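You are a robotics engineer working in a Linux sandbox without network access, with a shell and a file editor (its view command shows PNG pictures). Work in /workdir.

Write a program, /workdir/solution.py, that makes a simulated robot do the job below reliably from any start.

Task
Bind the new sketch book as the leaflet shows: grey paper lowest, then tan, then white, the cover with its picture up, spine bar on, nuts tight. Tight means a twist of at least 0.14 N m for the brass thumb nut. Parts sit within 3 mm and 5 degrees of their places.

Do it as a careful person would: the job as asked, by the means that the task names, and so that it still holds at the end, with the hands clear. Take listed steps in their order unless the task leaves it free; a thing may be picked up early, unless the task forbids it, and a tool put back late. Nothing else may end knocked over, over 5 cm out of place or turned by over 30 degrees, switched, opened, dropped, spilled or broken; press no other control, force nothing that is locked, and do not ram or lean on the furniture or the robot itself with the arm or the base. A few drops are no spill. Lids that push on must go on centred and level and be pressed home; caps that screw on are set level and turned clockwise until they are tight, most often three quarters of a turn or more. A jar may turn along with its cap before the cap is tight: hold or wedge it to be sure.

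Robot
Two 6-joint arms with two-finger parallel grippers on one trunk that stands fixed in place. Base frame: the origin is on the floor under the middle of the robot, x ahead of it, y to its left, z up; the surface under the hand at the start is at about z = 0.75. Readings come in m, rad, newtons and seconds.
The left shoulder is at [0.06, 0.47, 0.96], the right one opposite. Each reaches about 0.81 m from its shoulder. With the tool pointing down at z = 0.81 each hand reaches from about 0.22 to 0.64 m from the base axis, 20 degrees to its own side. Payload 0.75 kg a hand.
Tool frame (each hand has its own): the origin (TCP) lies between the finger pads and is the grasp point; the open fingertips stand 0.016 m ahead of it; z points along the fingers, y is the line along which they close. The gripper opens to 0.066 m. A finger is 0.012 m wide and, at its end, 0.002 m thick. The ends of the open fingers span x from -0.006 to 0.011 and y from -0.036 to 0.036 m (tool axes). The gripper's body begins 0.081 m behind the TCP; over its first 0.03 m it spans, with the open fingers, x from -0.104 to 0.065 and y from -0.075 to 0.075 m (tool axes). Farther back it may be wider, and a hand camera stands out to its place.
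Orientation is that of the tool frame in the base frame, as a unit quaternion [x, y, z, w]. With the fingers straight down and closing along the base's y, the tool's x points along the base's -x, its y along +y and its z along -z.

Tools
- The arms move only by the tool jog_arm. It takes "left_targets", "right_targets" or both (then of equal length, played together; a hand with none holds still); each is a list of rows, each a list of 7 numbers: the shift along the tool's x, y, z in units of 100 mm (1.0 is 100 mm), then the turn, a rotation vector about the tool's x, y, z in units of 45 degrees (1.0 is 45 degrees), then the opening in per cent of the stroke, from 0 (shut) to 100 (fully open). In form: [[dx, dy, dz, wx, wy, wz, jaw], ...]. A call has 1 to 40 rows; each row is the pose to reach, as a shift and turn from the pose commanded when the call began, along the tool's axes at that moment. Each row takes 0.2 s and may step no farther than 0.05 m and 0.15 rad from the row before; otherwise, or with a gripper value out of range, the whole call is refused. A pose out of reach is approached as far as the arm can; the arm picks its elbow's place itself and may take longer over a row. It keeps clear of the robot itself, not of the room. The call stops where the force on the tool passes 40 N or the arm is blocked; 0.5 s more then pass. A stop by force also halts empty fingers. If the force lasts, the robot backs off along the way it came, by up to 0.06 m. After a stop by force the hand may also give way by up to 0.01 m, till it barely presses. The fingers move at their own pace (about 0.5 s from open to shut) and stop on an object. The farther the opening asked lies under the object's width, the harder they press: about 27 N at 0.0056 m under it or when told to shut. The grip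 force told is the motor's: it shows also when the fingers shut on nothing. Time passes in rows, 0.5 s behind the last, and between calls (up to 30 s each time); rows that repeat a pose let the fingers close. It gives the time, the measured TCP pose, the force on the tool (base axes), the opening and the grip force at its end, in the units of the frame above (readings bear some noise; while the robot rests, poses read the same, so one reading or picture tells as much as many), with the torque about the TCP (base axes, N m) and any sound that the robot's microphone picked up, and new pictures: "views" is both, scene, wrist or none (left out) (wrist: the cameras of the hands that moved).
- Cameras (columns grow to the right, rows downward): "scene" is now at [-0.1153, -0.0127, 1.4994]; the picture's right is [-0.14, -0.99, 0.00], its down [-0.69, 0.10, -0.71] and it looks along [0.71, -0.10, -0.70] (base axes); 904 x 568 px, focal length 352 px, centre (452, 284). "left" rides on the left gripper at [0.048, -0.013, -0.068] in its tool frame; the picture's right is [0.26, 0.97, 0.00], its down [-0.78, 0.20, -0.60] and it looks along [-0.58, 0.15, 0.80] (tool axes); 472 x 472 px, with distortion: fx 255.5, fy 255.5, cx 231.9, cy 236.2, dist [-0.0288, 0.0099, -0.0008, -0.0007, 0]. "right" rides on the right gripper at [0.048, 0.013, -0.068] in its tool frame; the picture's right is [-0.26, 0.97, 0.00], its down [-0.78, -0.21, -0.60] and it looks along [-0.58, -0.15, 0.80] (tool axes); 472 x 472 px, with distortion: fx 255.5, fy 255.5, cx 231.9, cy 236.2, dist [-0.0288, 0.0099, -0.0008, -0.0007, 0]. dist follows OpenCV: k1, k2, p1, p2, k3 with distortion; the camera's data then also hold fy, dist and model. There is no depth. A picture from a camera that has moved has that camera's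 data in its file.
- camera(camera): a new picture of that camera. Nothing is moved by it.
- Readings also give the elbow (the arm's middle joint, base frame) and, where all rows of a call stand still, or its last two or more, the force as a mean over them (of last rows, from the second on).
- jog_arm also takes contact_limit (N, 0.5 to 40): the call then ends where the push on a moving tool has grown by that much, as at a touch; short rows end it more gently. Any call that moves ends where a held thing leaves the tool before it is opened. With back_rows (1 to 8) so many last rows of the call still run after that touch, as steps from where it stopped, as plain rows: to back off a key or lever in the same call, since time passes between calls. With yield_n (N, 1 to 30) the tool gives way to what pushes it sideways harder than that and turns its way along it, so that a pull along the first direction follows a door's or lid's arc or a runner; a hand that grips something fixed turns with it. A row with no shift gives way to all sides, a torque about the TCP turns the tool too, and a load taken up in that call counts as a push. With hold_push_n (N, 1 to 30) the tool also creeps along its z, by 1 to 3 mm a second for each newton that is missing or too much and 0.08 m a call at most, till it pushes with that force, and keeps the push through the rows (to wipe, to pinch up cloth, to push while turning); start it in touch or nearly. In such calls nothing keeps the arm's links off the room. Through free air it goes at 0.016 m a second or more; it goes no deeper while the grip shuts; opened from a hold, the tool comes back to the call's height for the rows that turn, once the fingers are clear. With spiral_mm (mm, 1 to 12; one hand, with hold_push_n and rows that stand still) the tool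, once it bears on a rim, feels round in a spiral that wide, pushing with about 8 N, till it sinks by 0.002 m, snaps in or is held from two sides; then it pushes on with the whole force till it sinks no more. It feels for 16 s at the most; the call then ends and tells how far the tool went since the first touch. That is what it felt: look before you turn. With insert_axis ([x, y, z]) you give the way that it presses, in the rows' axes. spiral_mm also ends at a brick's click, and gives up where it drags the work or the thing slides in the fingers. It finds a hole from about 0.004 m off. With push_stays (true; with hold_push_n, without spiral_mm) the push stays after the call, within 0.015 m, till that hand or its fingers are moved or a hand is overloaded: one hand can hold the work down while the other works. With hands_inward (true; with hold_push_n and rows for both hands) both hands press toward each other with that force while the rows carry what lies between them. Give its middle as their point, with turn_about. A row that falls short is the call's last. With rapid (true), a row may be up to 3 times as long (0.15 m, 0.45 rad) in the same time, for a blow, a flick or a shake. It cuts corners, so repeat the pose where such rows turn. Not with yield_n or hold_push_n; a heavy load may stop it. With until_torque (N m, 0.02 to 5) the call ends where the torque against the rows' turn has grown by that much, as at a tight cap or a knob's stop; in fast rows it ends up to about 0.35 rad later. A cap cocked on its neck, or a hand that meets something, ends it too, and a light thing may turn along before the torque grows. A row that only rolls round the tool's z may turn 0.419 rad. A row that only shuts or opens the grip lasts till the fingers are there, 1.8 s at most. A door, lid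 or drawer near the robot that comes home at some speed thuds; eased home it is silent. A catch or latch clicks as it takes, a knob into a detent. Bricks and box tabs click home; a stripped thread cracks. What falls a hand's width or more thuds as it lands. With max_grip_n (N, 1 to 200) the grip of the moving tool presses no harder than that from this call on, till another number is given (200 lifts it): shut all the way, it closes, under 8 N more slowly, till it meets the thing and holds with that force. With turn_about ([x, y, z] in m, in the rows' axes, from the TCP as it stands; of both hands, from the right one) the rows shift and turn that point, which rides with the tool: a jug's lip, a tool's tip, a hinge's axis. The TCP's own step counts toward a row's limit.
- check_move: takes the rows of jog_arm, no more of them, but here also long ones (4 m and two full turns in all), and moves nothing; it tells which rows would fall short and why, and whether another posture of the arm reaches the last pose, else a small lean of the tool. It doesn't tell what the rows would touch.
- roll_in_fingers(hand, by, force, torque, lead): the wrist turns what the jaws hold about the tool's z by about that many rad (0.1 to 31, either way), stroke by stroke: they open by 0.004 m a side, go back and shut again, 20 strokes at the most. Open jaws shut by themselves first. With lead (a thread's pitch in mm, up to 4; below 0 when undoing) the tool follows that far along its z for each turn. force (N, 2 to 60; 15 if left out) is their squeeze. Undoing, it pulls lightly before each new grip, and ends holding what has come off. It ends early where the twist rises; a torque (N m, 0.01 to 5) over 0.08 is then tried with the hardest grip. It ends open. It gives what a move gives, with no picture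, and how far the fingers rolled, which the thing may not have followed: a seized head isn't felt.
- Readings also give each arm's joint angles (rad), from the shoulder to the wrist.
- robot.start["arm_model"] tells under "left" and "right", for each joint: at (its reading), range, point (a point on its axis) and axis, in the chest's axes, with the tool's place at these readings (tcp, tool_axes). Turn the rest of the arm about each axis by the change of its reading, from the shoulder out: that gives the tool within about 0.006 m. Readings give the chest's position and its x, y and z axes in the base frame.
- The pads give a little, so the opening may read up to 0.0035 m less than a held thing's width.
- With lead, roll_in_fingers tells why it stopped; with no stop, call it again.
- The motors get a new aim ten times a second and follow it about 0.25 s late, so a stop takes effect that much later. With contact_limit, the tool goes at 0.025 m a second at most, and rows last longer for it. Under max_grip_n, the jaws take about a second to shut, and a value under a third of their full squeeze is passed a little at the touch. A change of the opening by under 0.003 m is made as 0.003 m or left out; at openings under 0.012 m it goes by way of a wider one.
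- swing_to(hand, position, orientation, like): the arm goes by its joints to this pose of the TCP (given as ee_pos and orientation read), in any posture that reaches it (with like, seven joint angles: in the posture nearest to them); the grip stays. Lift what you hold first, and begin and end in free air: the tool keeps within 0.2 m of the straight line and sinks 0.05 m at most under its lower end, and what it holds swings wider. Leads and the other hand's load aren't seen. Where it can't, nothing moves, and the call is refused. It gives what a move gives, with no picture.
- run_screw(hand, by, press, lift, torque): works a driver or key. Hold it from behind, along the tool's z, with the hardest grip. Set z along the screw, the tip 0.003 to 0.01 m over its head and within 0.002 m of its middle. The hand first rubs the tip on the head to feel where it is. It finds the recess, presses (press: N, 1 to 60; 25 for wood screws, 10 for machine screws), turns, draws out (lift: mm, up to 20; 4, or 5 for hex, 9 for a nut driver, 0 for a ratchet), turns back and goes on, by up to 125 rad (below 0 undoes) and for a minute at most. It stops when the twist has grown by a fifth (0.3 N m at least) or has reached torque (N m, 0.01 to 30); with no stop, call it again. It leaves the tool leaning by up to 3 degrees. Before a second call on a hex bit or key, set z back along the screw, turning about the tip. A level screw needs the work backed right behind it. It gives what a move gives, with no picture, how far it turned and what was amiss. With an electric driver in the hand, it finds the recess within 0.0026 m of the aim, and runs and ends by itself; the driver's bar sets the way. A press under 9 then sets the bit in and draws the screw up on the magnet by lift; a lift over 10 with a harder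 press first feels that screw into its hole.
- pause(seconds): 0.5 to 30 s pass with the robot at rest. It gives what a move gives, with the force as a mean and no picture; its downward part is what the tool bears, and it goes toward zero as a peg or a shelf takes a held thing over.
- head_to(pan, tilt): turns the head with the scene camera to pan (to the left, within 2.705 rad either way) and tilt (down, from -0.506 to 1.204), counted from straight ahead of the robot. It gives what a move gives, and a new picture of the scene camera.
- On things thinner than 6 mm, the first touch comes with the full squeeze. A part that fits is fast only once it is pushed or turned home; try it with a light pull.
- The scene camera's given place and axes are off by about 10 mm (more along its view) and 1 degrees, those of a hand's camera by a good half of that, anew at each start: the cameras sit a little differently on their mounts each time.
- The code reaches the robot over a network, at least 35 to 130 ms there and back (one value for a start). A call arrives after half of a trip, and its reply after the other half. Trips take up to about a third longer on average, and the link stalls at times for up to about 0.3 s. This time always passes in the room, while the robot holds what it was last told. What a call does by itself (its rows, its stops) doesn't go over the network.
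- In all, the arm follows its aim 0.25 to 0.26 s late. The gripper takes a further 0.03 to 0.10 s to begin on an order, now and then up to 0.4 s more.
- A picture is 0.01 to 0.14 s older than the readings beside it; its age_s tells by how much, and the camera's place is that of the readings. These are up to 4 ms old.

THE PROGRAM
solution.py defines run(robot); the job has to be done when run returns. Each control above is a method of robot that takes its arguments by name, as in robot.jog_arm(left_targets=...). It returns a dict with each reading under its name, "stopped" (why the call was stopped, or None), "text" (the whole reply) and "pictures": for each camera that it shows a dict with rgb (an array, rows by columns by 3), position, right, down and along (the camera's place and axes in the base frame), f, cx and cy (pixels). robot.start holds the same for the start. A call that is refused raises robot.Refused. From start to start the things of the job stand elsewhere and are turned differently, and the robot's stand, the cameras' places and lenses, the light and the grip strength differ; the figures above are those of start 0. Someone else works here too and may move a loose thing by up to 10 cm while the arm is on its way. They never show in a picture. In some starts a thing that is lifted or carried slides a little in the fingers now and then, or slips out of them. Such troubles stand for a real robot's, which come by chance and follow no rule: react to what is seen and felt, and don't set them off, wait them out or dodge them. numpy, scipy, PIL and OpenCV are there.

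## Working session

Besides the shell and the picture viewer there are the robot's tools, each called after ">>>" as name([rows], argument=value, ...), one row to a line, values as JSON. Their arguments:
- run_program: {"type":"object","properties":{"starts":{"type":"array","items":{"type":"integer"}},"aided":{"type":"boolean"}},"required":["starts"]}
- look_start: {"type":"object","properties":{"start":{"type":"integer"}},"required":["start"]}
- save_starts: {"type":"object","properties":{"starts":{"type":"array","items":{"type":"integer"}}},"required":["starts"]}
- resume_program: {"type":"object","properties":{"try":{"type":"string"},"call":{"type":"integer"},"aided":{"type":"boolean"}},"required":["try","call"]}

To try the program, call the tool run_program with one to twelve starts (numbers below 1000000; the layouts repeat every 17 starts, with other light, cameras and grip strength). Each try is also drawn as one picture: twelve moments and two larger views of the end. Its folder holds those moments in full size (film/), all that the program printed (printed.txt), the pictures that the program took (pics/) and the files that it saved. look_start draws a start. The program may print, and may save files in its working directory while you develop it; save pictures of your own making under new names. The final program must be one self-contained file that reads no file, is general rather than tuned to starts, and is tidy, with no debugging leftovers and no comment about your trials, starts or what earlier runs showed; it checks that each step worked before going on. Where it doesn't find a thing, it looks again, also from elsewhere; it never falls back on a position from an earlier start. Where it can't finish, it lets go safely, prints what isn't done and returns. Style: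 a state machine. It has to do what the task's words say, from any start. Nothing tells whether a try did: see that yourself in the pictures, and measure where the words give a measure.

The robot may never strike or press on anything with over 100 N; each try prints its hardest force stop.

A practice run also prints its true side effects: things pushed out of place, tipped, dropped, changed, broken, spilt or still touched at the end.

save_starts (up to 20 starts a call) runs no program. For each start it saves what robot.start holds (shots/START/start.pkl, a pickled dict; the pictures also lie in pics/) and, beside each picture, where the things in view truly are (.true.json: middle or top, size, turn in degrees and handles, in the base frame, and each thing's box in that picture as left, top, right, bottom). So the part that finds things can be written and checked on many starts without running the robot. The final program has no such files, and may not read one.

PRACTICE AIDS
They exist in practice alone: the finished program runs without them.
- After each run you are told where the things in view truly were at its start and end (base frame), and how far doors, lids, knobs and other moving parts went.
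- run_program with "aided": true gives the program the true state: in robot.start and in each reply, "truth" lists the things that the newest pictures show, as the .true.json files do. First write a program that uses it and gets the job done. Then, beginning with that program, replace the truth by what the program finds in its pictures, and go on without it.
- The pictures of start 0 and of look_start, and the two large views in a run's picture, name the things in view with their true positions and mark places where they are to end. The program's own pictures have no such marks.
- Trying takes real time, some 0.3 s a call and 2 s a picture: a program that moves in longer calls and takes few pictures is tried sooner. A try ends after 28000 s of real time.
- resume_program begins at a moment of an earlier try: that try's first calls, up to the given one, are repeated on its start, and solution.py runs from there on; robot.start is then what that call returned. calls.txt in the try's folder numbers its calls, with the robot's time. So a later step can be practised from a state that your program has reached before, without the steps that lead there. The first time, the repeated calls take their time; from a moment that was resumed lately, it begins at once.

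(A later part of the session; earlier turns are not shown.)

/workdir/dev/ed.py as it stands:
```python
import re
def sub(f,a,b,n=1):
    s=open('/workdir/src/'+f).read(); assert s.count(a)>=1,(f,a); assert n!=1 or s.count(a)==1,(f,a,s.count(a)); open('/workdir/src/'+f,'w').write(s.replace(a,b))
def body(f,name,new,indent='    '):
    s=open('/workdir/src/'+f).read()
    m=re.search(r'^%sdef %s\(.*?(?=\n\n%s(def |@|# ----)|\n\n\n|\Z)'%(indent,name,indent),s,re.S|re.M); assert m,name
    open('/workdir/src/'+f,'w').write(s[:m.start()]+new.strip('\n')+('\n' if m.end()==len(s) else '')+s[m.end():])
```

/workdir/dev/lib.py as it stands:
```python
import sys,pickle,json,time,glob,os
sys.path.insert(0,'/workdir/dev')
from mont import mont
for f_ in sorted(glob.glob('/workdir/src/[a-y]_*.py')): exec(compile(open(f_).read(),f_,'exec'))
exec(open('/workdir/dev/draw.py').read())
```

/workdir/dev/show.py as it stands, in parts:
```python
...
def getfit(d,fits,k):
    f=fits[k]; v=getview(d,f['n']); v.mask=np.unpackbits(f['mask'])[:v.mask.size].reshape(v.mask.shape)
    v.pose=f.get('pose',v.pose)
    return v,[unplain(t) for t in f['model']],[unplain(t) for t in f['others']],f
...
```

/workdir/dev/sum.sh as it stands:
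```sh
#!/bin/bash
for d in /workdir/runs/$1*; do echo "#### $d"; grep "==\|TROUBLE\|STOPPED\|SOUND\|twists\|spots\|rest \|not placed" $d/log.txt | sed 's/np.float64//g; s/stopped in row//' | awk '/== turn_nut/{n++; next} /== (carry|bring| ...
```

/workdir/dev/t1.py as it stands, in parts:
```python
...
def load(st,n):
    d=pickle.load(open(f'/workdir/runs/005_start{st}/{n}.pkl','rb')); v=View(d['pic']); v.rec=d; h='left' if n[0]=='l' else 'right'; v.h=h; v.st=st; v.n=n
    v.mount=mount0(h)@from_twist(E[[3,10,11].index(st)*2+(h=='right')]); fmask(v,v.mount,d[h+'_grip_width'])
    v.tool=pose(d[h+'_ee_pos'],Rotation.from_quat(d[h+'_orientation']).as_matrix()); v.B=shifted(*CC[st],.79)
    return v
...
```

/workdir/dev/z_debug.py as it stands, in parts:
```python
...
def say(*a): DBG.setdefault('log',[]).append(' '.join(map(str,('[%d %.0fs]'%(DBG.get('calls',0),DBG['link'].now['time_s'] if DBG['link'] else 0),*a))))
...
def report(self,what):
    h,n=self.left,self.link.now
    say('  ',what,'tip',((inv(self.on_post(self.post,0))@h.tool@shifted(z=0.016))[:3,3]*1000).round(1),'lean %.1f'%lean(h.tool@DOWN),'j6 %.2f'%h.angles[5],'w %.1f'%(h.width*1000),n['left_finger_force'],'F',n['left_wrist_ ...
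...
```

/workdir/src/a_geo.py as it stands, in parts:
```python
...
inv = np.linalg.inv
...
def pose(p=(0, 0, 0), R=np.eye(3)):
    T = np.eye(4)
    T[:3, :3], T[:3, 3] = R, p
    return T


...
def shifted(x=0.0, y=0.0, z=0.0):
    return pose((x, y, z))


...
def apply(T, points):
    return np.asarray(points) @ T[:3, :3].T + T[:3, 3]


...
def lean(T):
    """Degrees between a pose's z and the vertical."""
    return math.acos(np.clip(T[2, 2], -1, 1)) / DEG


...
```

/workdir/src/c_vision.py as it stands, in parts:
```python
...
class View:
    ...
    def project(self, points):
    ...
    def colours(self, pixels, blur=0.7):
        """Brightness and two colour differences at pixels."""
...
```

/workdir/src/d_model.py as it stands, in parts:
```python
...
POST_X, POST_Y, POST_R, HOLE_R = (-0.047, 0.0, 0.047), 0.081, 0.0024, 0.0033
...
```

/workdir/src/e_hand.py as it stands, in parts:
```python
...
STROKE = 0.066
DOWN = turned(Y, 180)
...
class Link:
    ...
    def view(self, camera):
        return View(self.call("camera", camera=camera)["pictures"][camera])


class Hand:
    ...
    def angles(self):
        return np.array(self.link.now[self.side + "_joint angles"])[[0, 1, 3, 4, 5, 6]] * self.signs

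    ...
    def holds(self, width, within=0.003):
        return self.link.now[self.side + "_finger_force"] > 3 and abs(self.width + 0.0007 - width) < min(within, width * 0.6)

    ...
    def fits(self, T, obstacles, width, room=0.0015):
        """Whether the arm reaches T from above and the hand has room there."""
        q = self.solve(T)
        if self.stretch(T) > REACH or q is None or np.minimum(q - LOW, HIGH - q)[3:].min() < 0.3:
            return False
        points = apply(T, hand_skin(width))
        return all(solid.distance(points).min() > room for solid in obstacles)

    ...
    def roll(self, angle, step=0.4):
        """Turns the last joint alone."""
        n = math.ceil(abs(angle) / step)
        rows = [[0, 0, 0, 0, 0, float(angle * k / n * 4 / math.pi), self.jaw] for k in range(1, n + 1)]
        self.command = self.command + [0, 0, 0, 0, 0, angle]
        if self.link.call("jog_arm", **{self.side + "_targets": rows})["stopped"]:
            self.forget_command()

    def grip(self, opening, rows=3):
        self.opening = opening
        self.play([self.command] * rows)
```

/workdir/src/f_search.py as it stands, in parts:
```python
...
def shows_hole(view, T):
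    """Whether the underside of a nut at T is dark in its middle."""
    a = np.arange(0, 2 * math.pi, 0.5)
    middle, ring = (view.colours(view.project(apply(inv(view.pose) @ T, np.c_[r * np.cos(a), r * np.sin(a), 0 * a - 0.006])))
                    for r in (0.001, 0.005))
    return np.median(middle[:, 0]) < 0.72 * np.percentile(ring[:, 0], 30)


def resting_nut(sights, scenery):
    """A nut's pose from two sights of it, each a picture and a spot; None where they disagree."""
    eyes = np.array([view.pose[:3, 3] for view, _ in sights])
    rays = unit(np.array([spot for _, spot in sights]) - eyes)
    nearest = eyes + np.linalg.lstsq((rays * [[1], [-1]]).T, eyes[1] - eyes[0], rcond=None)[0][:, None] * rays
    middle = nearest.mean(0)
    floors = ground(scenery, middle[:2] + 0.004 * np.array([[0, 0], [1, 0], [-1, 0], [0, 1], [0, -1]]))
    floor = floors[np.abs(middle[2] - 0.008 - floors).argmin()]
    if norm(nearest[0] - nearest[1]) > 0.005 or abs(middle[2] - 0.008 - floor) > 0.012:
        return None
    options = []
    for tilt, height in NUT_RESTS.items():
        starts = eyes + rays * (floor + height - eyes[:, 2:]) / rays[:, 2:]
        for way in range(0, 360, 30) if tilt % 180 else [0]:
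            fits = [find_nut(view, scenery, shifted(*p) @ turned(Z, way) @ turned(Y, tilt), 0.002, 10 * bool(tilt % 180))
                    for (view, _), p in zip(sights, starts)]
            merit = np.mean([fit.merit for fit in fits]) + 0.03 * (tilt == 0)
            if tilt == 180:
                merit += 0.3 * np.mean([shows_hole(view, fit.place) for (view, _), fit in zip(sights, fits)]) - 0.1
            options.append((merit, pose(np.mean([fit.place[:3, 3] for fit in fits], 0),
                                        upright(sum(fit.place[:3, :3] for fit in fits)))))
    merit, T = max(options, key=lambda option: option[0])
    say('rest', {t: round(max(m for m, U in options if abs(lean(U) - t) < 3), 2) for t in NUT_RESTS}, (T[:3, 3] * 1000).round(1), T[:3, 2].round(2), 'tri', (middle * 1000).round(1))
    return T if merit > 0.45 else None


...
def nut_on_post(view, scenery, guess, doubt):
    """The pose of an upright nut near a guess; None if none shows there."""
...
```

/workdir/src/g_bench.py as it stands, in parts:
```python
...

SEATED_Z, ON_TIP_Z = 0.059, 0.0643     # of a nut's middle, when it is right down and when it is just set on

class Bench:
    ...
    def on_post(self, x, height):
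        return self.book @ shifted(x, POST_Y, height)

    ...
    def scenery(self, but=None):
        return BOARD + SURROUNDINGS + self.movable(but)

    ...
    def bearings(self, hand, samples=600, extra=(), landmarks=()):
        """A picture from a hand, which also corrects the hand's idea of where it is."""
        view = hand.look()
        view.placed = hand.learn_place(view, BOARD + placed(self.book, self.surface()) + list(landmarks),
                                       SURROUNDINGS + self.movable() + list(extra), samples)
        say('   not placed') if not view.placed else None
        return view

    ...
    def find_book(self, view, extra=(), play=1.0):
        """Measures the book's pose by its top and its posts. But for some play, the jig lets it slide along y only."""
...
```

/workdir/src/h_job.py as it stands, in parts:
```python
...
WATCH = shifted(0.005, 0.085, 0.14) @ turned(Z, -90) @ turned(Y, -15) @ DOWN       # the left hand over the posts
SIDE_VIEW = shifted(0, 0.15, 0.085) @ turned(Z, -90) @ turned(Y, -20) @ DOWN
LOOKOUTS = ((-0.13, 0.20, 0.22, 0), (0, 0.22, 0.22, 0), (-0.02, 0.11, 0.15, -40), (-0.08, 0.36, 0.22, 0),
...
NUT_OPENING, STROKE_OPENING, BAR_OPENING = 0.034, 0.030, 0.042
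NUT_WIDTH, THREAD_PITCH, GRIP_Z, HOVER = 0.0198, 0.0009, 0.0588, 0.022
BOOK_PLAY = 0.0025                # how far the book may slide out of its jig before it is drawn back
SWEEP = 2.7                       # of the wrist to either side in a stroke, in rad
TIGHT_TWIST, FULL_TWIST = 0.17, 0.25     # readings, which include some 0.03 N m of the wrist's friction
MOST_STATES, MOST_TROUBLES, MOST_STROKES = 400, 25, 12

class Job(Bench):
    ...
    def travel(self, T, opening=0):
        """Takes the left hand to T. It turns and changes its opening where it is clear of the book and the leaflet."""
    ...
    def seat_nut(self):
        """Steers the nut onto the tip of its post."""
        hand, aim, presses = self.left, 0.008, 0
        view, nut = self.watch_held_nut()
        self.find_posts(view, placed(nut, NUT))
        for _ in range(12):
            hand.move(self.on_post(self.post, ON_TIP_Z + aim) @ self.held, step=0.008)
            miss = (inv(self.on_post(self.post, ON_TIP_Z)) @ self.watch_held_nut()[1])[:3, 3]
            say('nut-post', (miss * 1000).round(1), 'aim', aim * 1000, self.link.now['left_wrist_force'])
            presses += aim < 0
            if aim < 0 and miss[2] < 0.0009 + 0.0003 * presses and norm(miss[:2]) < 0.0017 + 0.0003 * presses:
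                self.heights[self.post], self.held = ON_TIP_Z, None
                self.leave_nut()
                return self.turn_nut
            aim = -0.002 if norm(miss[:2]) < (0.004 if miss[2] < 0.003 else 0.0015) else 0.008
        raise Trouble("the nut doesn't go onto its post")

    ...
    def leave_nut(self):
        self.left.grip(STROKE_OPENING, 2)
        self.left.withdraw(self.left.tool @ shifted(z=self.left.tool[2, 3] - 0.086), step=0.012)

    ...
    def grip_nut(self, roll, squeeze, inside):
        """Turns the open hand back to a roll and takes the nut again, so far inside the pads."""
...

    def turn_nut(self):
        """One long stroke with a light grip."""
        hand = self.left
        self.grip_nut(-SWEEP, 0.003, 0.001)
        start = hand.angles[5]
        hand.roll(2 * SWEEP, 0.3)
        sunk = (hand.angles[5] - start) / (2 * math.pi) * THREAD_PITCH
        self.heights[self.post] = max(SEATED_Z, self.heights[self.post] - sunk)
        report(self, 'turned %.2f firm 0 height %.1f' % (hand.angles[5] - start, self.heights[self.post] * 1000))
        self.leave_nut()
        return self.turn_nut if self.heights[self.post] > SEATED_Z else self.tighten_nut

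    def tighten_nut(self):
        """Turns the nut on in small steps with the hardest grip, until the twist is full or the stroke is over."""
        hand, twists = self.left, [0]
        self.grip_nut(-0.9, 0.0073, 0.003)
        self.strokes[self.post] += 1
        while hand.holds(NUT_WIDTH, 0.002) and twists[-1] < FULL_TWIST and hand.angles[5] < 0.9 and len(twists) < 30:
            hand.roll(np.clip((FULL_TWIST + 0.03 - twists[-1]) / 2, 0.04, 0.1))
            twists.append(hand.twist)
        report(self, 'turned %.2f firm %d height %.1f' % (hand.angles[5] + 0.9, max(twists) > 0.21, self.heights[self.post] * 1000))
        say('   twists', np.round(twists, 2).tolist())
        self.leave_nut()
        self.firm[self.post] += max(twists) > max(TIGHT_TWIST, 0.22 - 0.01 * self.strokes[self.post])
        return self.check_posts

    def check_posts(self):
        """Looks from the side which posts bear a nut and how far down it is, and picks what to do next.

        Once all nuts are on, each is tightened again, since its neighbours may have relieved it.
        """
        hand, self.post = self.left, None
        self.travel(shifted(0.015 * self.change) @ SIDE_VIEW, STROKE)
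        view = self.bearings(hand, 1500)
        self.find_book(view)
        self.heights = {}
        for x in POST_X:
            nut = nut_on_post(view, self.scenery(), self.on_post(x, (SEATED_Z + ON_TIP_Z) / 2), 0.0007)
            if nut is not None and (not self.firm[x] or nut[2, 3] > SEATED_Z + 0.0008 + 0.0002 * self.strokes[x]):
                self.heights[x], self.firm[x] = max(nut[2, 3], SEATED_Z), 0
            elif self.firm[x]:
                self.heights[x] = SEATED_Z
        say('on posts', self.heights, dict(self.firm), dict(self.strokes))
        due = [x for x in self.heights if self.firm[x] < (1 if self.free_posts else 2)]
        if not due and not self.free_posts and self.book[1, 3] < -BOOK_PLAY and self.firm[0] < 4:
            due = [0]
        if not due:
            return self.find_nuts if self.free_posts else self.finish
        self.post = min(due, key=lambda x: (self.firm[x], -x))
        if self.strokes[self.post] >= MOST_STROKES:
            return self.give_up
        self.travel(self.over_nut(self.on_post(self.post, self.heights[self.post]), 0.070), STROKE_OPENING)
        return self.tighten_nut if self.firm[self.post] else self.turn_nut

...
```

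View /workdir/v/a.png

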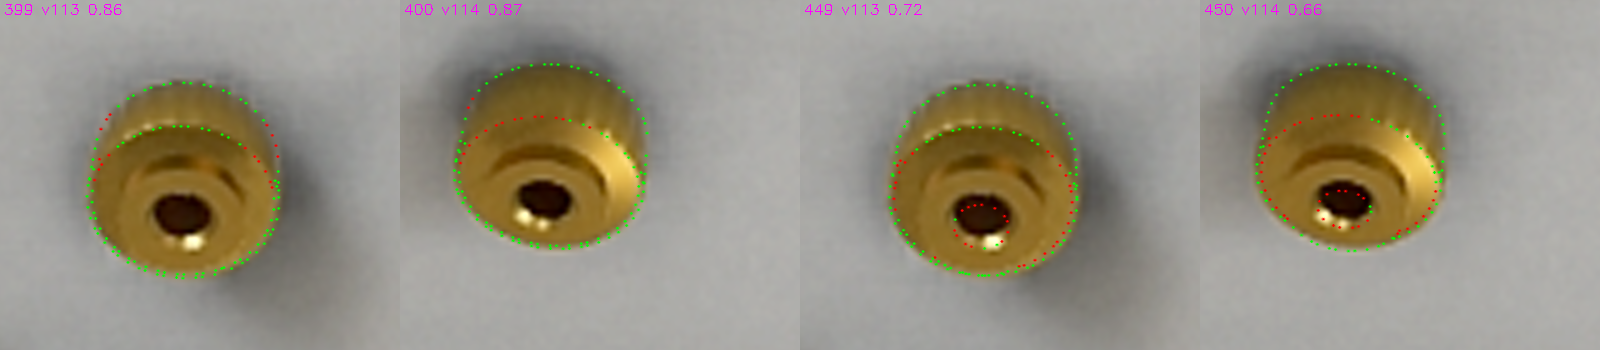

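```bash
cd /workdir && cat > dev/w3.py <<'E'
exec(open('/workdir/dev/show.py').read().split("if __name__")[0])
def ratio(view,T):
    a = np.arange(0, 2 * math.pi, 0.5)
    middle, ring = (view.colours(view.project(apply(inv(view.pose) @ T, np.c_[r * np.cos(a), r * np.sin(a), 0 * a - 0.006]))) for r in (0.001, 0.005))
    return np.median(middle[:, 0])/np.percentile(ring[:, 0], 30)
for d in sorted(glob.glob('/workdir/runs/0[1-4]*')):
    if not os.path.exists(d+'/fits.pkl'): continue
    try: fits=pickle.load(open(d+'/fits.pkl','rb'))
    except Exception: continue
    for k in range(51,len(fits)-0):
        g=fits[k-51:k+1]
        if 'pose' not in g[0] or not all(len(f['model'])==2 and len(f['model'][0])>1 for f in g) or len({f['n'] for f in g})!=2: continue
        L=[round(lean(f['pose']@f['place'])) for f in g]
        if L[0]>3 or L[-1]<177 or L[-2]<177: continue
        r=[]
        for j in (k-1,k):
            v,m,o,f=getfit(d,fits,j); r.append(round(float(ratio(v,v.pose@f['place'])),2))
        sh={t:round(max(np.mean([g[i]['share'],g[i+1]['share']]) for i in range(0,52,2) if abs(L[i]-t)<6),2) for t in (0,40,85,180)}
        print(d[-11:],g[0]['n'],r,{a:float(b) for a,b in sh.items()})
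E
python dev/w3.py
```

```text
/018_start2 11 [1.18, 1.02] {0: 0.89, 40: 0.69, 85: 0.5, 180: 0.6}
/028_start0 62 [1.14, 0.99] {0: 0.78, 40: 0.62, 85: 0.48, 180: 0.54}
/028_start0 127 [1.15, 0.99] {0: 0.83, 40: 0.7, 85: 0.44, 180: 0.64}
/028_start0 170 [2.2, 0.99] {0: 0.83, 40: 0.65, 85: 0.47, 180: 0.61}
028_start13 59 [1.11, 1.0] {0: 0.88, 40: 0.71, 85: 0.55, 180: 0.61}
028_start13 83 [1.12, 1.01] {0: 0.89, 40: 0.67, 85: 0.53, 180: 0.66}
028_start13 106 [1.25, 1.01] {0: 0.24, 40: 0.4, 85: 0.41, 180: 0.54}
028_start13 111 [1.22, 1.01] {0: 0.32, 40: 0.45, 85: 0.42, 180: 0.59}
028_start13 118 [1.0, 1.06] {0: 0.61, 40: 0.49, 85: 0.45, 180: 0.43}
028_start13 123 [1.3, 1.01] {0: 0.27, 40: 0.48, 85: 0.39, 180: 0.53}
028_start13 128 [1.35, 1.01] {0: 0.23, 40: 0.41, 85: 0.44, 180: 0.53}
028_start13 133 [1.21, 0.99] {0: 0.17, 40: 0.36, 85: 0.4, 180: 0.56}
028_start13 142 [1.01, 1.42] {0: 0.65, 40: 0.48, 85: 0.44, 180: 0.39}
028_start13 147 [1.26, 1.02] {0: 0.24, 40: 0.41, 85: 0.36, 180: 0.53}
028_start13 152 [1.23, 1.01] {0: 0.15, 40: 0.45, 85: 0.38, 180: 0.54}
028_start13 157 [0.99, 1.04] {0: 0.62, 40: 0.56, 85: 0.49, 180: 0.42}
028_start13 162 [1.24, 1.0] {0: 0.27, 40: 0.5, 85: 0.35, 180: 0.6}
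028_start13 167 [1.27, 1.01] {0: 0.26, 40: 0.46, 85: 0.36, 180: 0.58}
028_start13 175 [1.18, 1.01] {0: 0.33, 40: 0.48, 85: 0.34, 180: 0.61}
028_start13 190 [1.0, 1.36] {0: 0.61, 40: 0.49, 85: 0.45, 180: 0.3}
028_start13 195 [1.24, 1.0] {0: 0.29, 40: 0.47, 85: 0.37, 180: 0.59}
028_start13 207 [1.14, 1.6] {0: 0.42, 40: 0.39, 85: 0.44, 180: 0.33}
028_start13 256 [0.99, 1.02] {0: 0.49, 40: 0.45, 85: 0.42, 180: 0.34}
028_start13 261 [1.21, 1.0] {0: 0.52, 40: 0.54, 85: 0.39, 180: 0.77}
028_start13 273 [1.19, 1.0] {0: 0.84, 40: 0.63, 85: 0.53, 180: 0.73}
028_start14 56 [1.0, 1.09] {0: 0.39, 40: 0.5, 85: 0.83, 180: 0.36}
028_start14 61 [1.03, 1.0] {0: 0.76, 40: 0.67, 85: 0.53, 180: 0.47}
028_start14 83 [1.04, 1.01] {0: 0.56, 40: 0.65, 85: 0.59, 180: 0.57}
028_start14 87 [0.94, 0.97] {0: 0.4, 40: 0.49, 85: 0.82, 180: 0.38}
028_start14 92 [1.04, 1.02] {0: 0.6, 40: 0.66, 85: 0.63, 180: 0.6}
028_start14 96 [1.01, 0.99] {0: 0.41, 40: 0.5, 85: 0.82, 180: 0.36}
028_start14 101 [1.05, 1.02] {0: 0.91, 40: 0.66, 85: 0.6, 180: 0.59}
028_start14 105 [0.97, 1.06] {0: 0.37, 40: 0.51, 85: 0.8, 180: 0.36}
028_start14 110 [1.05, 1.02] {0: 0.58, 40: 0.64, 85: 0.58, 180: 0.58}
028_start14 114 [0.94, 1.12] {0: 0.41, 40: 0.52, 85: 0.81, 180: 0.35}
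028_start14 120 [1.13, 1.0] {0: 0.83, 40: 0.67, 85: 0.51, 180: 0.58}
028_start14 142 [1.07, 1.02] {0: 0.91, 40: 0.62, 85: 0.6, 180: 0.58}
028_start14 146 [1.05, 1.02] {0: 0.91, 40: 0.64, 85: 0.61, 180: 0.58}
028_start14 150 [1.04, 1.01] {0: 0.94, 40: 0.66, 85: 0.61, 180: 0.57}
028_start14 154 [1.06, 1.01] {0: 0.89, 40: 0.59, 85: 0.58, 180: 0.55}
028_start14 158 [1.06, 1.01] {0: 0.92, 40: 0.64, 85: 0.6, 180: 0.58}
028_start14 162 [1.07, 1.03] {0: 0.6, 40: 0.62, 85: 0.6, 180: 0.61}
/028_start4 65 [0.28, 0.43] {0: 0.8, 40: 0.67, 85: 0.48, 180: 0.69}
/028_start4 71 [1.51, 0.84] {0: 0.35, 40: 0.36, 85: 0.64, 180: 0.31}
/028_start4 77 [1.2, 1.0] {0: 0.85, 40: 0.7, 85: 0.52, 180: 0.6}
/028_start4 104 [1.03, 1.0] {0: 0.79, 40: 0.71, 85: 0.49, 180: 0.66}
/028_start4 136 [1.18, 1.07] {0: 0.55, 40: 0.83, 85: 0.54, 180: 0.39}
/028_start4 142 [1.24, 1.01] {0: 0.83, 40: 0.71, 85: 0.52, 180: 0.6}
/028_start6 57 [1.16, 1.0] {0: 0.87, 40: 0.72, 85: 0.5, 180: 0.61}
/028_start9 58 [1.17, 1.04] {0: 0.88, 40: 0.71, 85: 0.5, 180: 0.63}
/028_start9 86 [1.08, 1.02] {0: 0.82, 40: 0.69, 85: 0.5, 180: 0.56}
/028_start9 108 [1.27, 1.02] {0: 0.23, 40: 0.34, 85: 0.31, 180: 0.5}
/028_start9 113 [1.48, 0.98] {0: 0.22, 40: 0.37, 85: 0.33, 180: 0.4}
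/028_start9 118 [2.38, 0.99] {0: 0.07, 40: 0.35, 85: 0.27, 180: 0.33}
/028_start9 123 [1.44, 1.01] {0: 0.1, 40: 0.35, 85: 0.33, 180: 0.44}
/028_start9 128 [2.14, 1.01] {0: 0.12, 40: 0.33, 85: 0.29, 180: 0.31}
/028_start9 133 [1.44, 1.02] {0: 0.11, 40: 0.36, 85: 0.32, 180: 0.41}
/028_start9 138 [2.41, 0.99] {0: 0.09, 40: 0.3, 85: 0.36, 180: 0.31}
/028_start9 143 [1.4, 1.02] {0: 0.12, 40: 0.32, 85: 0.34, 180: 0.43}
/028_start9 148 [1.34, 0.99] {0: 0.11, 40: 0.32, 85: 0.38, 180: 0.54}
/028_start9 153 [1.39, 1.01] {0: 0.1, 40: 0.37, 85: 0.33, 180: 0.45}
/028_start9 158 [2.64, 1.02] {0: 0.09, 40: 0.3, 85: 0.32, 180: 0.31}
/028_start9 163 [1.39, 0.99] {0: 0.14, 40: 0.35, 85: 0.31, 180: 0.45}
/028_start9 168 [2.76, 1.01] {0: 0.1, 40: 0.34, 85: 0.3, 180: 0.31}
/028_start9 173 [1.46, 1.02] {0: 0.21, 40: 0.33, 85: 0.3, 180: 0.42}
/028_start9 178 [1.26, 1.01] {0: 0.11, 40: 0.33, 85: 0.33, 180: 0.56}
/028_start9 183 [1.42, 0.99] {0: 0.11, 40: 0.37, 85: 0.34, 180: 0.42}
/028_start9 188 [2.25, 1.0] {0: 0.09, 40: 0.31, 85: 0.31, 180: 0.31}
/028_start9 193 [1.49, 1.02] {0: 0.11, 40: 0.34, 85: 0.33, 180: 0.43}
/028_start9 198 [1.27, 1.02] {0: 0.28, 40: 0.41, 85: 0.33, 180: 0.58}
/028_start9 204 [1.27, 0.98] {0: 0.26, 40: 0.4, 85: 0.31, 180: 0.59}
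/028_start9 210 [1.28, 0.98] {0: 0.27, 40: 0.39, 85: 0.31, 180: 0.55}
/028_start9 215 [1.45, 1.01] {0: 0.14, 40: 0.35, 85: 0.35, 180: 0.44}
/028_start9 224 [1.28, 1.0] {0: 0.13, 40: 0.38, 85: 0.32, 180: 0.57}
034_start13 67 [1.1, 1.0] {0: 0.86, 40: 0.71, 85: 0.53, 180: 0.62}
034_start13 86 [1.11, 1.02] {0: 0.9, 40: 0.74, 85: 0.54, 180: 0.7}
034_start13 106 [0.99, 0.99] {0: 0.91, 40: 0.7, 85: 0.61, 180: 0.63}
/034_start6 61 [1.14, 0.99] {0: 0.87, 40: 0.69, 85: 0.51, 180: 0.65}
/034_start6 79 [1.01, 1.01] {0: 0.78, 40: 0.62, 85: 0.47, 180: 0.52}
/034_start6 97 [1.15, 1.01] {0: 0.83, 40: 0.64, 85: 0.47, 180: 0.51}
035_start16 56 [1.13, 1.0] {0: 0.84, 40: 0.63, 85: 0.47, 180: 0.6}
035_start16 76 [1.24, 1.01] {0: 0.82, 40: 0.68, 85: 0.5, 180: 0.58}
035_start16 95 [1.04, 1.02] {0: 0.88, 40: 0.7, 85: 0.57, 180: 0.62}
/035_start2 62 [1.15, 1.0] {0: 0.89, 40: 0.67, 85: 0.45, 180: 0.61}
/035_start2 94 [1.03, 1.0] {0: 0.77, 40: 0.5, 85: 0.53, 180: 0.43}
/035_start2 113 [0.2, 0.14] {0: 0.86, 40: 0.63, 85: 0.49, 180: 0.69}
/035_start2 128 [2.16, 0.67] {0: 0.33, 40: 0.48, 85: 0.62, 180: 0.35}
/035_start2 145 [1.03, 1.02] {0: 0.52, 40: 0.55, 85: 0.45, 180: 0.36}
/035_start9 70 [1.01, 1.0] {0: 0.78, 40: 0.69, 85: 0.48, 180: 0.53}
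/035_start9 92 [1.0, 1.0] {0: 0.84, 40: 0.69, 85: 0.52, 180: 0.55}
/035_start9 98 [0.97, 0.99] {0: 0.74, 40: 0.52, 85: 0.52, 180: 0.41}
/035_start9 104 [1.01, 1.02] {0: 0.73, 40: 0.58, 85: 0.48, 180: 0.44}
/035_start9 110 [1.0, 1.01] {0: 0.82, 40: 0.64, 85: 0.52, 180: 0.5}
/035_start9 116 [1.0, 1.0] {0: 0.78, 40: 0.49, 85: 0.54, 180: 0.39}
/035_start9 122 [0.99, 1.01] {0: 0.8, 40: 0.5, 85: 0.51, 180: 0.37}
/035_start9 128 [1.03, 0.99] {0: 0.67, 40: 0.51, 85: 0.5, 180: 0.4}
/035_start9 134 [1.0, 1.0] {0: 0.63, 40: 0.6, 85: 0.44, 180: 0.42}
/035_start9 140 [1.02, 1.0] {0: 0.84, 40: 0.76, 85: 0.57, 180: 0.6}
/035_start9 146 [0.98, 1.0] {0: 0.81, 40: 0.63, 85: 0.57, 180: 0.48}
/035_start9 152 [0.99, 0.97] {0: 0.86, 40: 0.75, 85: 0.57, 180: 0.57}
/035_start9 158 [0.98, 1.0] {0: 0.85, 40: 0.7, 85: 0.57, 180: 0.55}
/035_start9 164 [1.03, 1.01] {0: 0.64, 40: 0.64, 85: 0.46, 180: 0.45}
/035_start9 170 [1.04, 0.99] {0: 0.6, 40: 0.56, 85: 0.48, 180: 0.36}
/035_start9 176 [1.0, 1.03] {0: 0.84, 40: 0.7, 85: 0.56, 180: 0.53}
/035_start9 182 [1.0, 1.01] {0: 0.86, 40: 0.67, 85: 0.53, 180: 0.5}
/035_start9 188 [1.02, 1.01] {0: 0.76, 40: 0.5, 85: 0.51, 180: 0.42}
/035_start9 194 [1.01, 1.02] {0: 0.85, 40: 0.69, 85: 0.63, 180: 0.53}
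/035_start9 200 [1.02, 0.99] {0: 0.8, 40: 0.62, 85: 0.51, 180: 0.54}
/035_start9 206 [1.01, 1.01] {0: 0.85, 40: 0.71, 85: 0.59, 180: 0.54}
/035_start9 212 [1.02, 1.02] {0: 0.78, 40: 0.68, 85: 0.52, 180: 0.53}
/035_start9 218 [1.0, 1.02] {0: 0.86, 40: 0.74, 85: 0.54, 180: 0.56}
/035_start9 224 [1.02, 1.02] {0: 0.85, 40: 0.75, 85: 0.56, 180: 0.54}
/035_start9 230 [1.0, 1.0] {0: 0.83, 40: 0.73, 85: 0.54, 180: 0.58}
/035_start9 236 [0.98, 0.99] {0: 0.74, 40: 0.56, 85: 0.48, 180: 0.44}
/035_start9 242 [1.02, 1.02] {0: 0.78, 40: 0.6, 85: 0.51, 180: 0.52}
/035_start9 248 [0.99, 1.0] {0: 0.75, 40: 0.55, 85: 0.52, 180: 0.43}
/035_start9 254 [1.0, 1.0] {0: 0.78, 40: 0.6, 85: 0.54, 180: 0.49}
/035_start9 260 [1.0, 0.98] {0: 0.76, 40: 0.58, 85: 0.51, 180: 0.48}
/035_start9 266 [0.99, 0.99] {0: 0.78, 40: 0.66, 85: 0.52, 180: 0.48}
/035_start9 272 [1.02, 1.0] {0: 0.62, 40: 0.63, 85: 0.55, 180: 0.4}
/035_start9 278 [0.98, 1.01] {0: 0.84, 40: 0.76, 85: 0.64, 180: 0.59}
/035_start9 297 [1.14, 1.03] {0: 0.86, 40: 0.69, 85: 0.51, 180: 0.59}
/039_start9 5 [1.06, 1.02] {0: 0.82, 40: 0.69, 85: 0.51, 180: 0.57}
/040_start9 6 [1.32, 1.05] {0: 0.83, 40: 0.7, 85: 0.46, 180: 0.57}
```

```bash
cd /workdir && grep -h "  post \[" runs/03[45]*/log.txt | awk '{print $(NF-1),$NF,$4,$5,$6}' | sed 's/\[//' | awk '$2>0.1{printf "%s/%s/%s  ",$1,$2,$5} END{print ""}'; python dev/show.py 035_start2 3 1.0 v161; cp v/a.png v/b.png; python dev/show.py 035_start9 3 1.0 v313; cp v/a.png v/c.png; python dev/show.py 040_start9 3 1.0 v2; python -c "
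import cv2,numpy as np
cv2.imwrite('v/a.png',np.hstack([cv2.imread('v/%s.png'%k)[:472,:472] for k in 'bca']))"
```

```text
0.7/0.242/0.5  0.72/0.245/-0.0  0.7/0.24/-0.3  0.77/0.241/-0.4  0.72/0.242/-0.6  0.68/0.24/0.5  0.7/0.241/-0.7  0.73/0.261/0.8  0.79/0.177/-2.6  0.71/0.242/1.1  0.71/0.24/1.7  0.7/0.242/1.8  0.68/0.239/1.8  0.73/0.24/1.5  0.72/0.238/2.0  0.73/0.242/2.7  0.62/0.26/1.1  0.75/0.194/-2.6  0.73/0.179/-2.7  0.64/0.249/0.8  0.67/0.241/0.4  0.76/0.242/0.6  0.79/0.24/0.3  0.68/0.242/0.9  0.72/0.241/0.6  0.72/0.24/0.6  0.7/0.26/0.5  0.83/0.161/-2.4  0.77/0.195/-2.6  0.8/0.178/-2.6  0.67/0.259/1.7  0.86/0.163/-2.5  0.78/0.192/-2.6  0.75/0.172/-2.6  0.67/0.26/-0.1  0.86/0.171/-2.5  0.77/0.196/-2.7  0.75/0.177/-2.7  0.68/0.262/-0.6  0.85/0.173/-2.4  0.8/0.197/-2.6  0.75/0.181/-2.6  0.58/0.272/-0.5  0.6/0.271/0.2  0.58/0.281/1.3  0.61/0.273/0.9  0.59/0.271/0.0  0.57/0.28/0.2  0.52/0.276/0.4  0.55/0.269/2.0  0.76/0.195/-2.4  0.55/0.287/0.7  0.51/0.276/0.2  0.53/0.276/0.5  0.47/0.28/0.8  0.49/0.276/0.9  0.5/0.28/1.3  0.49/0.277/1.3  0.62/0.277/0.8  0.79/0.202/-2.3  0.76/0.195/-2.6  0.69/0.256/0.5  0.68/0.256/0.8  0.69/0.253/1.0  0.66/0.248/1.0  0.69/0.251/0.7  0.66/0.254/1.2  0.69/0.252/1.3  0.57/0.282/0.8  0.81/0.197/-2.5  0.76/0.202/-2.8  0.74/0.186/-2.5  0.57/0.254/1.2  0.57/0.276/0.2  0.82/0.186/-2.5  0.8/0.204/-2.6  0.77/0.185/-2.5  0.62/0.268/1.4  0.81/0.197/-2.5  0.76/0.203/-2.6  0.74/0.184/-2.6  0.57/0.27/1.5  0.84/0.202/-2.5  0.82/0.198/-2.6  0.74/0.185/-2.6  0.54/0.282/0.8  0.83/0.191/-2.5  0.74/0.204/-2.6  0.76/0.192/-2.5  0.59/0.247/0.8  0.64/0.245/0.3  0.58/0.241/-0.4  0.58/0.242/0.2  0.65/0.246/0.1  0.59/0.243/-0.2  0.58/0.242/-0.2  0.6/0.264/0.1  0.74/0.207/-2.6  0.67/0.254/1.0  0.55/0.253/1.2  0.65/0.242/1.4  0.67/0.249/1.3  0.67/0.248/1.8  0.6/0.242/1.4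  0.62/0.242/1.1  0.59/0.265/-0.4  0.84/0.204/-2.5  0.77/0.197/-2.7  0.55/0.274/0.3  0.67/0.245/0.4  0.69/0.247/0.1  0.66/0.247/0.9  0.71/0.25/0.9  0.66/0.247/0.5  0.66/0.248/0.7  0.6/0.269/0.1  0.79/0.204/-2.4  0.87/0.207/-2.7  0.75/0.199/-2.7  0.57/0.27/-0.0  0.83/0.205/-2.4  0.84/0.212/-2.6  0.75/0.202/-2.6  0.58/0.265/-0.3  0.8/0.203/-2.4  0.83/0.21/-2.6  0.78/0.2/-2.5  0.53/0.273/0.2  0.82/0.205/-2.4  0.84/0.21/-2.6  0.78/0.202/-2.6  0.58/0.251/1.7  0.71/0.259/2.1  0.66/0.26/2.1  0.7/0.257/2.7  0.62/0.259/2.3  0.69/0.259/2.7  0.73/0.252/2.8  0.64/0.256/3.0  0.69/0.249/1.3  0.76/0.199/-1.6  0.68/0.257/0.7  0.7/0.258/1.7  0.57/0.254/2.0  0.79/0.198/-1.8  0.77/0.201/-1.7  0.58/0.248/0.4  0.65/0.247/0.6  0.63/0.248/0.7  0.61/0.248/0.8  0.58/0.252/0.8  0.66/0.248/0.7  0.61/0.248/1.2  0.73/0.262/0.7  0.74/0.211/-2.2  0.72/0.201/-2.9  0.43/0.244/-2.3  0.72/0.21/-1.9  0.69/0.189/-2.3  0.71/0.217/-1.8  0.71/0.201/-2.5  0.77/0.214/-1.8  0.75/0.206/-2.5  0.66/0.246/-0.5  0.71/0.248/-0.5  0.68/0.246/0.1  0.71/0.248/-0.8  0.72/0.245/-0.2  0.71/0.244/-0.8  0.71/0.248/-0.5  0.75/0.266/0.3  0.71/0.214/-2.6  0.77/0.205/-2.6  0.67/0.209/-1.8  0.7/0.21/-2.5  0.68/0.19/-2.5  0.69/0.245/-0.9  0.59/0.246/-0.1  0.76/0.268/-1.1  0.68/0.201/-2.5  0.75/0.206/-2.5  0.73/0.181/-2.3  0.59/0.25/1.5  0.71/0.203/-2.4  0.74/0.207/-2.5  0.75/0.189/-2.6  0.57/0.26/-0.0  0.74/0.203/-2.4  0.7/0.206/-2.6  0.73/0.186/-2.5  0.77/0.261/-0.3  0.75/0.212/-2.3  0.72/0.214/-2.5  0.73/0.198/-2.3  0.49/0.284/-0.1  0.53/0.278/-0.7  0.53/0.281/-0.7  0.47/0.282/-0.1  0.53/0.277/0.1  0.47/0.275/0.7  0.58/0.279/-0.6  0.5/0.263/0.4  0.65/0.176/-2.2  0.47/0.255/-0.7  0.58/0.241/-0.3  0.64/0.236/0.3  0.58/0.241/-0.1  0.58/0.24/0.1  0.62/0.246/0.6  0.58/0.245/-0.2  0.54/0.257/0.5  0.75/0.192/-2.4  0.69/0.177/-2.4  0.67/0.24/-0.0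  0.55/0.244/-0.1  0.63/0.241/0.4  0.58/0.24/0.4  0.63/0.242/0.5  0.66/0.239/0.3  0.64/0.24/1.1  0.51/0.264/0.1  0.75/0.192/-2.6  0.67/0.179/-2.5  0.8/0.202/-2.1  0.67/0.197/-2.5  0.65/0.183/-2.7  0.61/0.242/0.1  0.53/0.266/0.0  0.8/0.189/-2.0  0.69/0.184/-2.5  0.65/0.16/-2.6  0.46/0.262/2.1  0.77/0.19/-2.4  0.67/0.193/-2.6  0.68/0.173/-2.4  0.48/0.261/-0.2  0.79/0.201/-2.4  0.7/0.194/-2.6  0.63/0.175/-2.3  0.5/0.258/0.3  0.74/0.196/-2.3  0.7/0.189/-2.5  0.67/0.176/-2.3  
```

View /workdir/v/a.png

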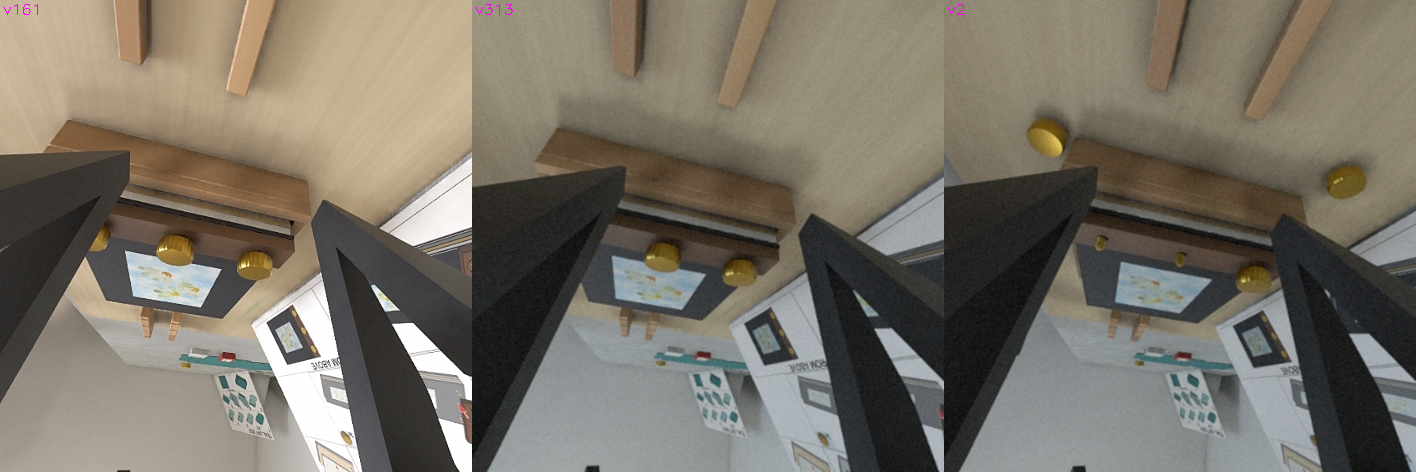

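```bash
cd /workdir && python - <<'E'
exec(open('dev/ed.py').read())
sub('f_search.py','< 0.72 * np.percentile','< 0.6 * np.percentile')
sub('f_search.py','merit += 0.3 * np.mean([shows_hole(view, fit.place) for (view, _), fit in zip(sights, fits)]) - 0.1','merit += 0.8 * np.mean([shows_hole(view, fit.place) for (view, _), fit in zip(sights, fits)]) - 0.3')
sub('g_bench.py',"SEATED_Z, ON_TIP_Z = 0.059, 0.0643     # of a nut's middle, when it is right down and when it is just set on","SEATED_Z, ON_TIP_Z = 0.0596, 0.0643    # of a nut's middle, when it is about to bear on the bar and when it is just set on")
sub('h_job.py','0.0198, 0.0009, 0.0588','0.0198, 0.0008, 0.0588')
sub('h_job.py','SIDE_VIEW = shifted(0, 0.15, 0.085)','SIDE_VIEW = shifted(-0.002, 0.155, 0.085)')
sub('h_job.py','400, 25, 12','400, 25, 16')
sub('h_job.py',"SWEEP = 2.7                       # of the wrist to either side in a stroke, in rad","LONG_STROKE, HARD_STROKE = 5.4, 1.8      # rad")
body('h_job.py','turn_nut','''
    def turn_nut(self):
        """One long stroke with a light grip. The last one ends short of where the nut bears on the bar."""
        hand = self.left
        left_over = (self.heights[self.post] - SEATED_Z) / THREAD_PITCH * 2 * math.pi
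        if left_over < HARD_STROKE / 3:
            return self.tighten_nut
        stroke = min(LONG_STROKE, left_over)
        self.grip_nut(-stroke / 2, 0.003, 0.001)
        start = hand.angles[5]
        hand.roll(stroke, 0.3)
        self.heights[self.post] -= stroke / (2 * math.pi) * THREAD_PITCH
        report(self, 'turned %.2f firm 0 height %.1f' % (hand.angles[5] - start, self.heights[self.post] * 1000))
        self.leave_nut()
        return self.turn_nut
''')
body('h_job.py','tighten_nut','''
    def tighten_nut(self):
        """Turns the nut on in small steps with the hardest grip, until the twist is full or the stroke is over.

        A hand that leans also works against the post, which adds to the reading.
        """
        hand, twists = self.left, [0]
        self.grip_nut(-HARD_STROKE / 2, 0.0073, 0.003)
        self.strokes[self.post] += 1
        excess = 0.002 * lean(hand.tool @ DOWN)
        full, tight = FULL_TWIST + 2 * excess, max(TIGHT_TWIST, 0.22 - 0.01 * self.strokes[self.post]) + excess
        while hand.holds(NUT_WIDTH, 0.002) and twists[-1] < full and hand.angles[5] < HARD_STROKE / 2 and len(twists) < 30:
            hand.roll(np.clip((full + 0.03 - twists[-1]) / 2, 0.04, 0.1))
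            twists.append(hand.twist)
        report(self, 'turned %.2f firm %d height %.1f' % (hand.angles[5] + 0.9, max(twists) > tight, self.heights[self.post] * 1000))
        say('   twists', np.round(twists, 2).tolist())
        self.leave_nut()
        self.firm[self.post] += int(max(twists) > tight)
        return self.check_posts
''')
sub('h_job.py','''        self.travel(shifted(0.015 * self.change) @ SIDE_VIEW, STROKE)
        view = self.bearings(hand, 1500)
        self.find_book(view)
        self.heights = {}
        for x in POST_X:
            nut = nut_on_post(view, self.scenery(), self.on_post(x, (SEATED_Z + ON_TIP_Z) / 2), 0.0007)
            if nut is not None and (not self.firm[x] or nut[2, 3] > SEATED_Z + 0.0008 + 0.0002 * self.strokes[x]):
                self.heights[x], self.firm[x] = max(nut[2, 3], SEATED_Z), 0
            elif self.firm[x]:
                self.heights[x] = SEATED_Z
''','''        self.travel(self.book @ shifted(y=0.008 * self.change) @ SIDE_VIEW, STROKE)
        view = self.bearings(hand, 1500)
        self.find_book(view)
        reckoned, self.heights = self.heights, {}
        for x in POST_X:
            nut = nut_on_post(view, self.scenery(), self.on_post(x, (SEATED_Z + ON_TIP_Z) / 2), 0.0007)
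            if nut is not None and nut[2, 3] > reckoned.get(x, 0) + 0.0009 + 0.0001 * self.strokes[x]:
                self.heights[x], self.firm[x] = nut[2, 3], 0
            elif nut is not None or self.firm[x]:
                self.heights[x] = reckoned[x]
''')
sub('h_job.py','''        return self.tighten_nut if self.firm[self.post] else self.turn_nut''','''        return self.turn_nut''')
E
grep -v "^    fit" runs/035_start14/log.txt | sed 's/np.float64//g' | cut -c1-220 | tail -32; tail -3 runs/035_start14/printed.txt; python - <<'E'
import pickle
t=pickle.load(open('/workdir/runs/035_start14/truths.pkl','rb'))
for k in sorted(t)[-6:]: print(k,[(x['name'][:4],x['centre'],x['yaw'],x['tilt']) for x in t[k] if x['name'][:4] in('grey','back')])
E
```

```text
[27 43s] width 0.0042 33.2
[29 47s] == carry_plate
[30 47s]      truth back[0.475, 0.055, 0.804] y-90.0 t0 spin[0.465, 0.23, 0.776] y-90.0 t0 bras[0.291, 0.304, 0.76] y79.0 t85 bras[0.576, 0.158, 0.769] y21.0 t0 bras[0.632, 0.303, 0.769] y-171.0 t0
[30 47s] book [-0.0 -0.1 -0.0 | 0.0 -0.0 -0.0] 0.86
[31 51s] == bring_plate
[32 51s]      truth back[0.475, 0.055, 0.804] y-90.0 t0 spin[0.465, 0.23, 0.776] y-90.0 t0 bras[0.291, 0.304, 0.76] y79.0 t85 bras[0.576, 0.158, 0.769] y21.0 t0 bras[0.632, 0.303, 0.769] y-171.0 t0
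[32 51s] in hand [0.9 -2.6 -0.9 | 0.2 0.2 -0.5] 0.94 [ -49.  -121.3    3. ]
[33 54s] == thread_part
[34 54s]      truth back[0.475, 0.055, 0.804] y-90.0 t0 spin[0.465, 0.23, 0.776] y-90.0 t0 bras[0.291, 0.304, 0.76] y79.0 t85 bras[0.576, 0.158, 0.769] y21.0 t0 bras[0.632, 0.303, 0.769] y-171.0 t0
[34 54s] holes [[0.8, -31.7, 22.8], [0.8, -31.8, 22.6], [0.8, -31.9, 22.5]] aim 5.0 aside [0. 0. 0.] [-3.6, -6.5, 2.5]
[36 56s]      truth back[0.475, 0.055, 0.804] y-90.0 t0 spin[0.465, 0.23, 0.776] y-90.0 t0 bras[0.291, 0.304, 0.76] y79.0 t85 bras[0.576, 0.158, 0.769] y21.0 t0 bras[0.632, 0.303, 0.769] y-171.0 t0
[36 56s] holes [[1.7, -0.7, 2.7], [1.7, -0.9, 2.8], [1.7, -1.1, 2.8]] aim 4.0 aside [0. 0. 0.] [-3.0, -7.1, 3.7]
[38 58s]      truth back[0.475, 0.055, 0.804] y-90.0 t0 spin[0.465, 0.23, 0.776] y-90.0 t0 bras[0.291, 0.304, 0.76] y79.0 t85 bras[0.576, 0.158, 0.769] y21.0 t0 bras[0.632, 0.303, 0.769] y-171.0 t0
[38 58s] holes [[0.0, 1.2, 3.7], [0.0, 1.3, 3.8], [0.0, 1.4, 4.0]] aim 2.8 aside [0. 0. 0.] [-0.1, 2.7, 0.5]
[40 59s]      truth back[0.475, 0.055, 0.804] y-90.0 t0 spin[0.465, 0.23, 0.776] y-90.0 t0 bras[0.291, 0.304, 0.76] y79.0 t85 bras[0.576, 0.158, 0.769] y21.0 t0 bras[0.632, 0.303, 0.769] y-171.0 t0
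[40 59s] holes [[-0.9, 0.3, -1.0], [-0.9, 0.5, -1.3], [-0.9, 0.6, -1.5]] aim -1.0 aside [0. 0. 0.] [1.7, 2.1, 1.1]
[42 60s]      truth back[0.475, 0.055, 0.804] y-90.0 t0 spin[0.465, 0.23, 0.776] y-90.0 t0 bras[0.291, 0.304, 0.76] y79.0 t85 bras[0.576, 0.158, 0.769] y21.0 t0 bras[0.632, 0.303, 0.769] y-171.0 t0
[42 60s] holes [[-0.6, -0.2, -7.8], [-0.6, -0.1, -8.2], [-0.6, -0.1, -8.5]] aim -6.0 aside [0. 0. 0.] [-3.2, -6.9, 3.3]
[42 60s] == release_plate
[45 67s] == check_part
[46 67s]      truth back[0.475, 0.055, 0.804] y-90.0 t0 spin[0.465, 0.23, 0.776] y-90.0 t0 bras[0.291, 0.304, 0.76] y79.0 t85 bras[0.576, 0.158, 0.769] y20.0 t0 bras[0.632, 0.303, 0.769] y-171.0 t0
[46 67s] posts [-0.3 -0.2 -0.0 | -0.0 -0.0 0.0] 0.82
[46 67s] seated [-0.8 0.0 2.7 | 0.1 2.3 -1.1] 1.0
[49 70s]      truth back[0.475, 0.055, 0.804] y-90.0 t0 spin[0.465, 0.23, 0.776] y-90.0 t0 bras[0.291, 0.304, 0.76] y79.0 t85 bras[0.576, 0.158, 0.769] y20.0 t0 bras[0.632, 0.303, 0.769] y-171.0 t0
[49 70s] posts [-0.4 0.0 -0.0 | 0.0 -0.0 -0.0] 0.83
[49 70s] seated [-1.0 0.0 2.8 | 0.1 2.1 -1.1] 0.98
[52 73s]      truth back[0.475, 0.055, 0.804] y-90.0 t0 spin[0.465, 0.23, 0.776] y-90.0 t0 bras[0.291, 0.304, 0.76] y79.0 t85 bras[0.576, 0.158, 0.769] y20.0 t0 bras[0.632, 0.303, 0.769] y-171.0 t0
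[52 73s] posts [-0.6 -0.1 -0.0 | -0.0 -0.0 -0.1] 0.88
[52 73s] seated [-0.8 -0.2 3.0 | 0.1 2.3 -1.1] 0.88
[52 73s] TROUBLE the grey paper doesn't lie in its place
[52 73s] == recover
[54 76s] == give_up
check_part: the grey paper doesn't lie in its place
Not done: the grey paper isn't on, the tan paper isn't on, the white paper isn't on, the front cover isn't on, the spine bar isn't on, 3 of the nuts aren't tight.
16 [('back', [0.475, 0.055, 0.804], -90.0, 0), ('grey', [0.475, 0.06, 0.842], -90.0, 10)]
17 [('back', [0.475, 0.055, 0.804], -90.0, 0), ('grey', [0.474, 0.059, 0.837], -90.0, 10)]
18 [('back', [0.475, 0.055, 0.804], -90.0, 0), ('grey', [0.474, 0.059, 0.83], -90.0, 10)]
19 [('back', [0.475, 0.055, 0.804], -90.0, 0), ('grey', [0.472, 0.057, 0.794], -91.0, 2)]
20 [('back', [0.475, 0.055, 0.804], -90.0, 0), ('grey', [0.472, 0.057, 0.794], -91.0, 2)]
21 [('back', [0.475, 0.055, 0.804], -90.0, 0), ('grey', [0.472, 0.057, 0.794], -91.0, 2)]
```

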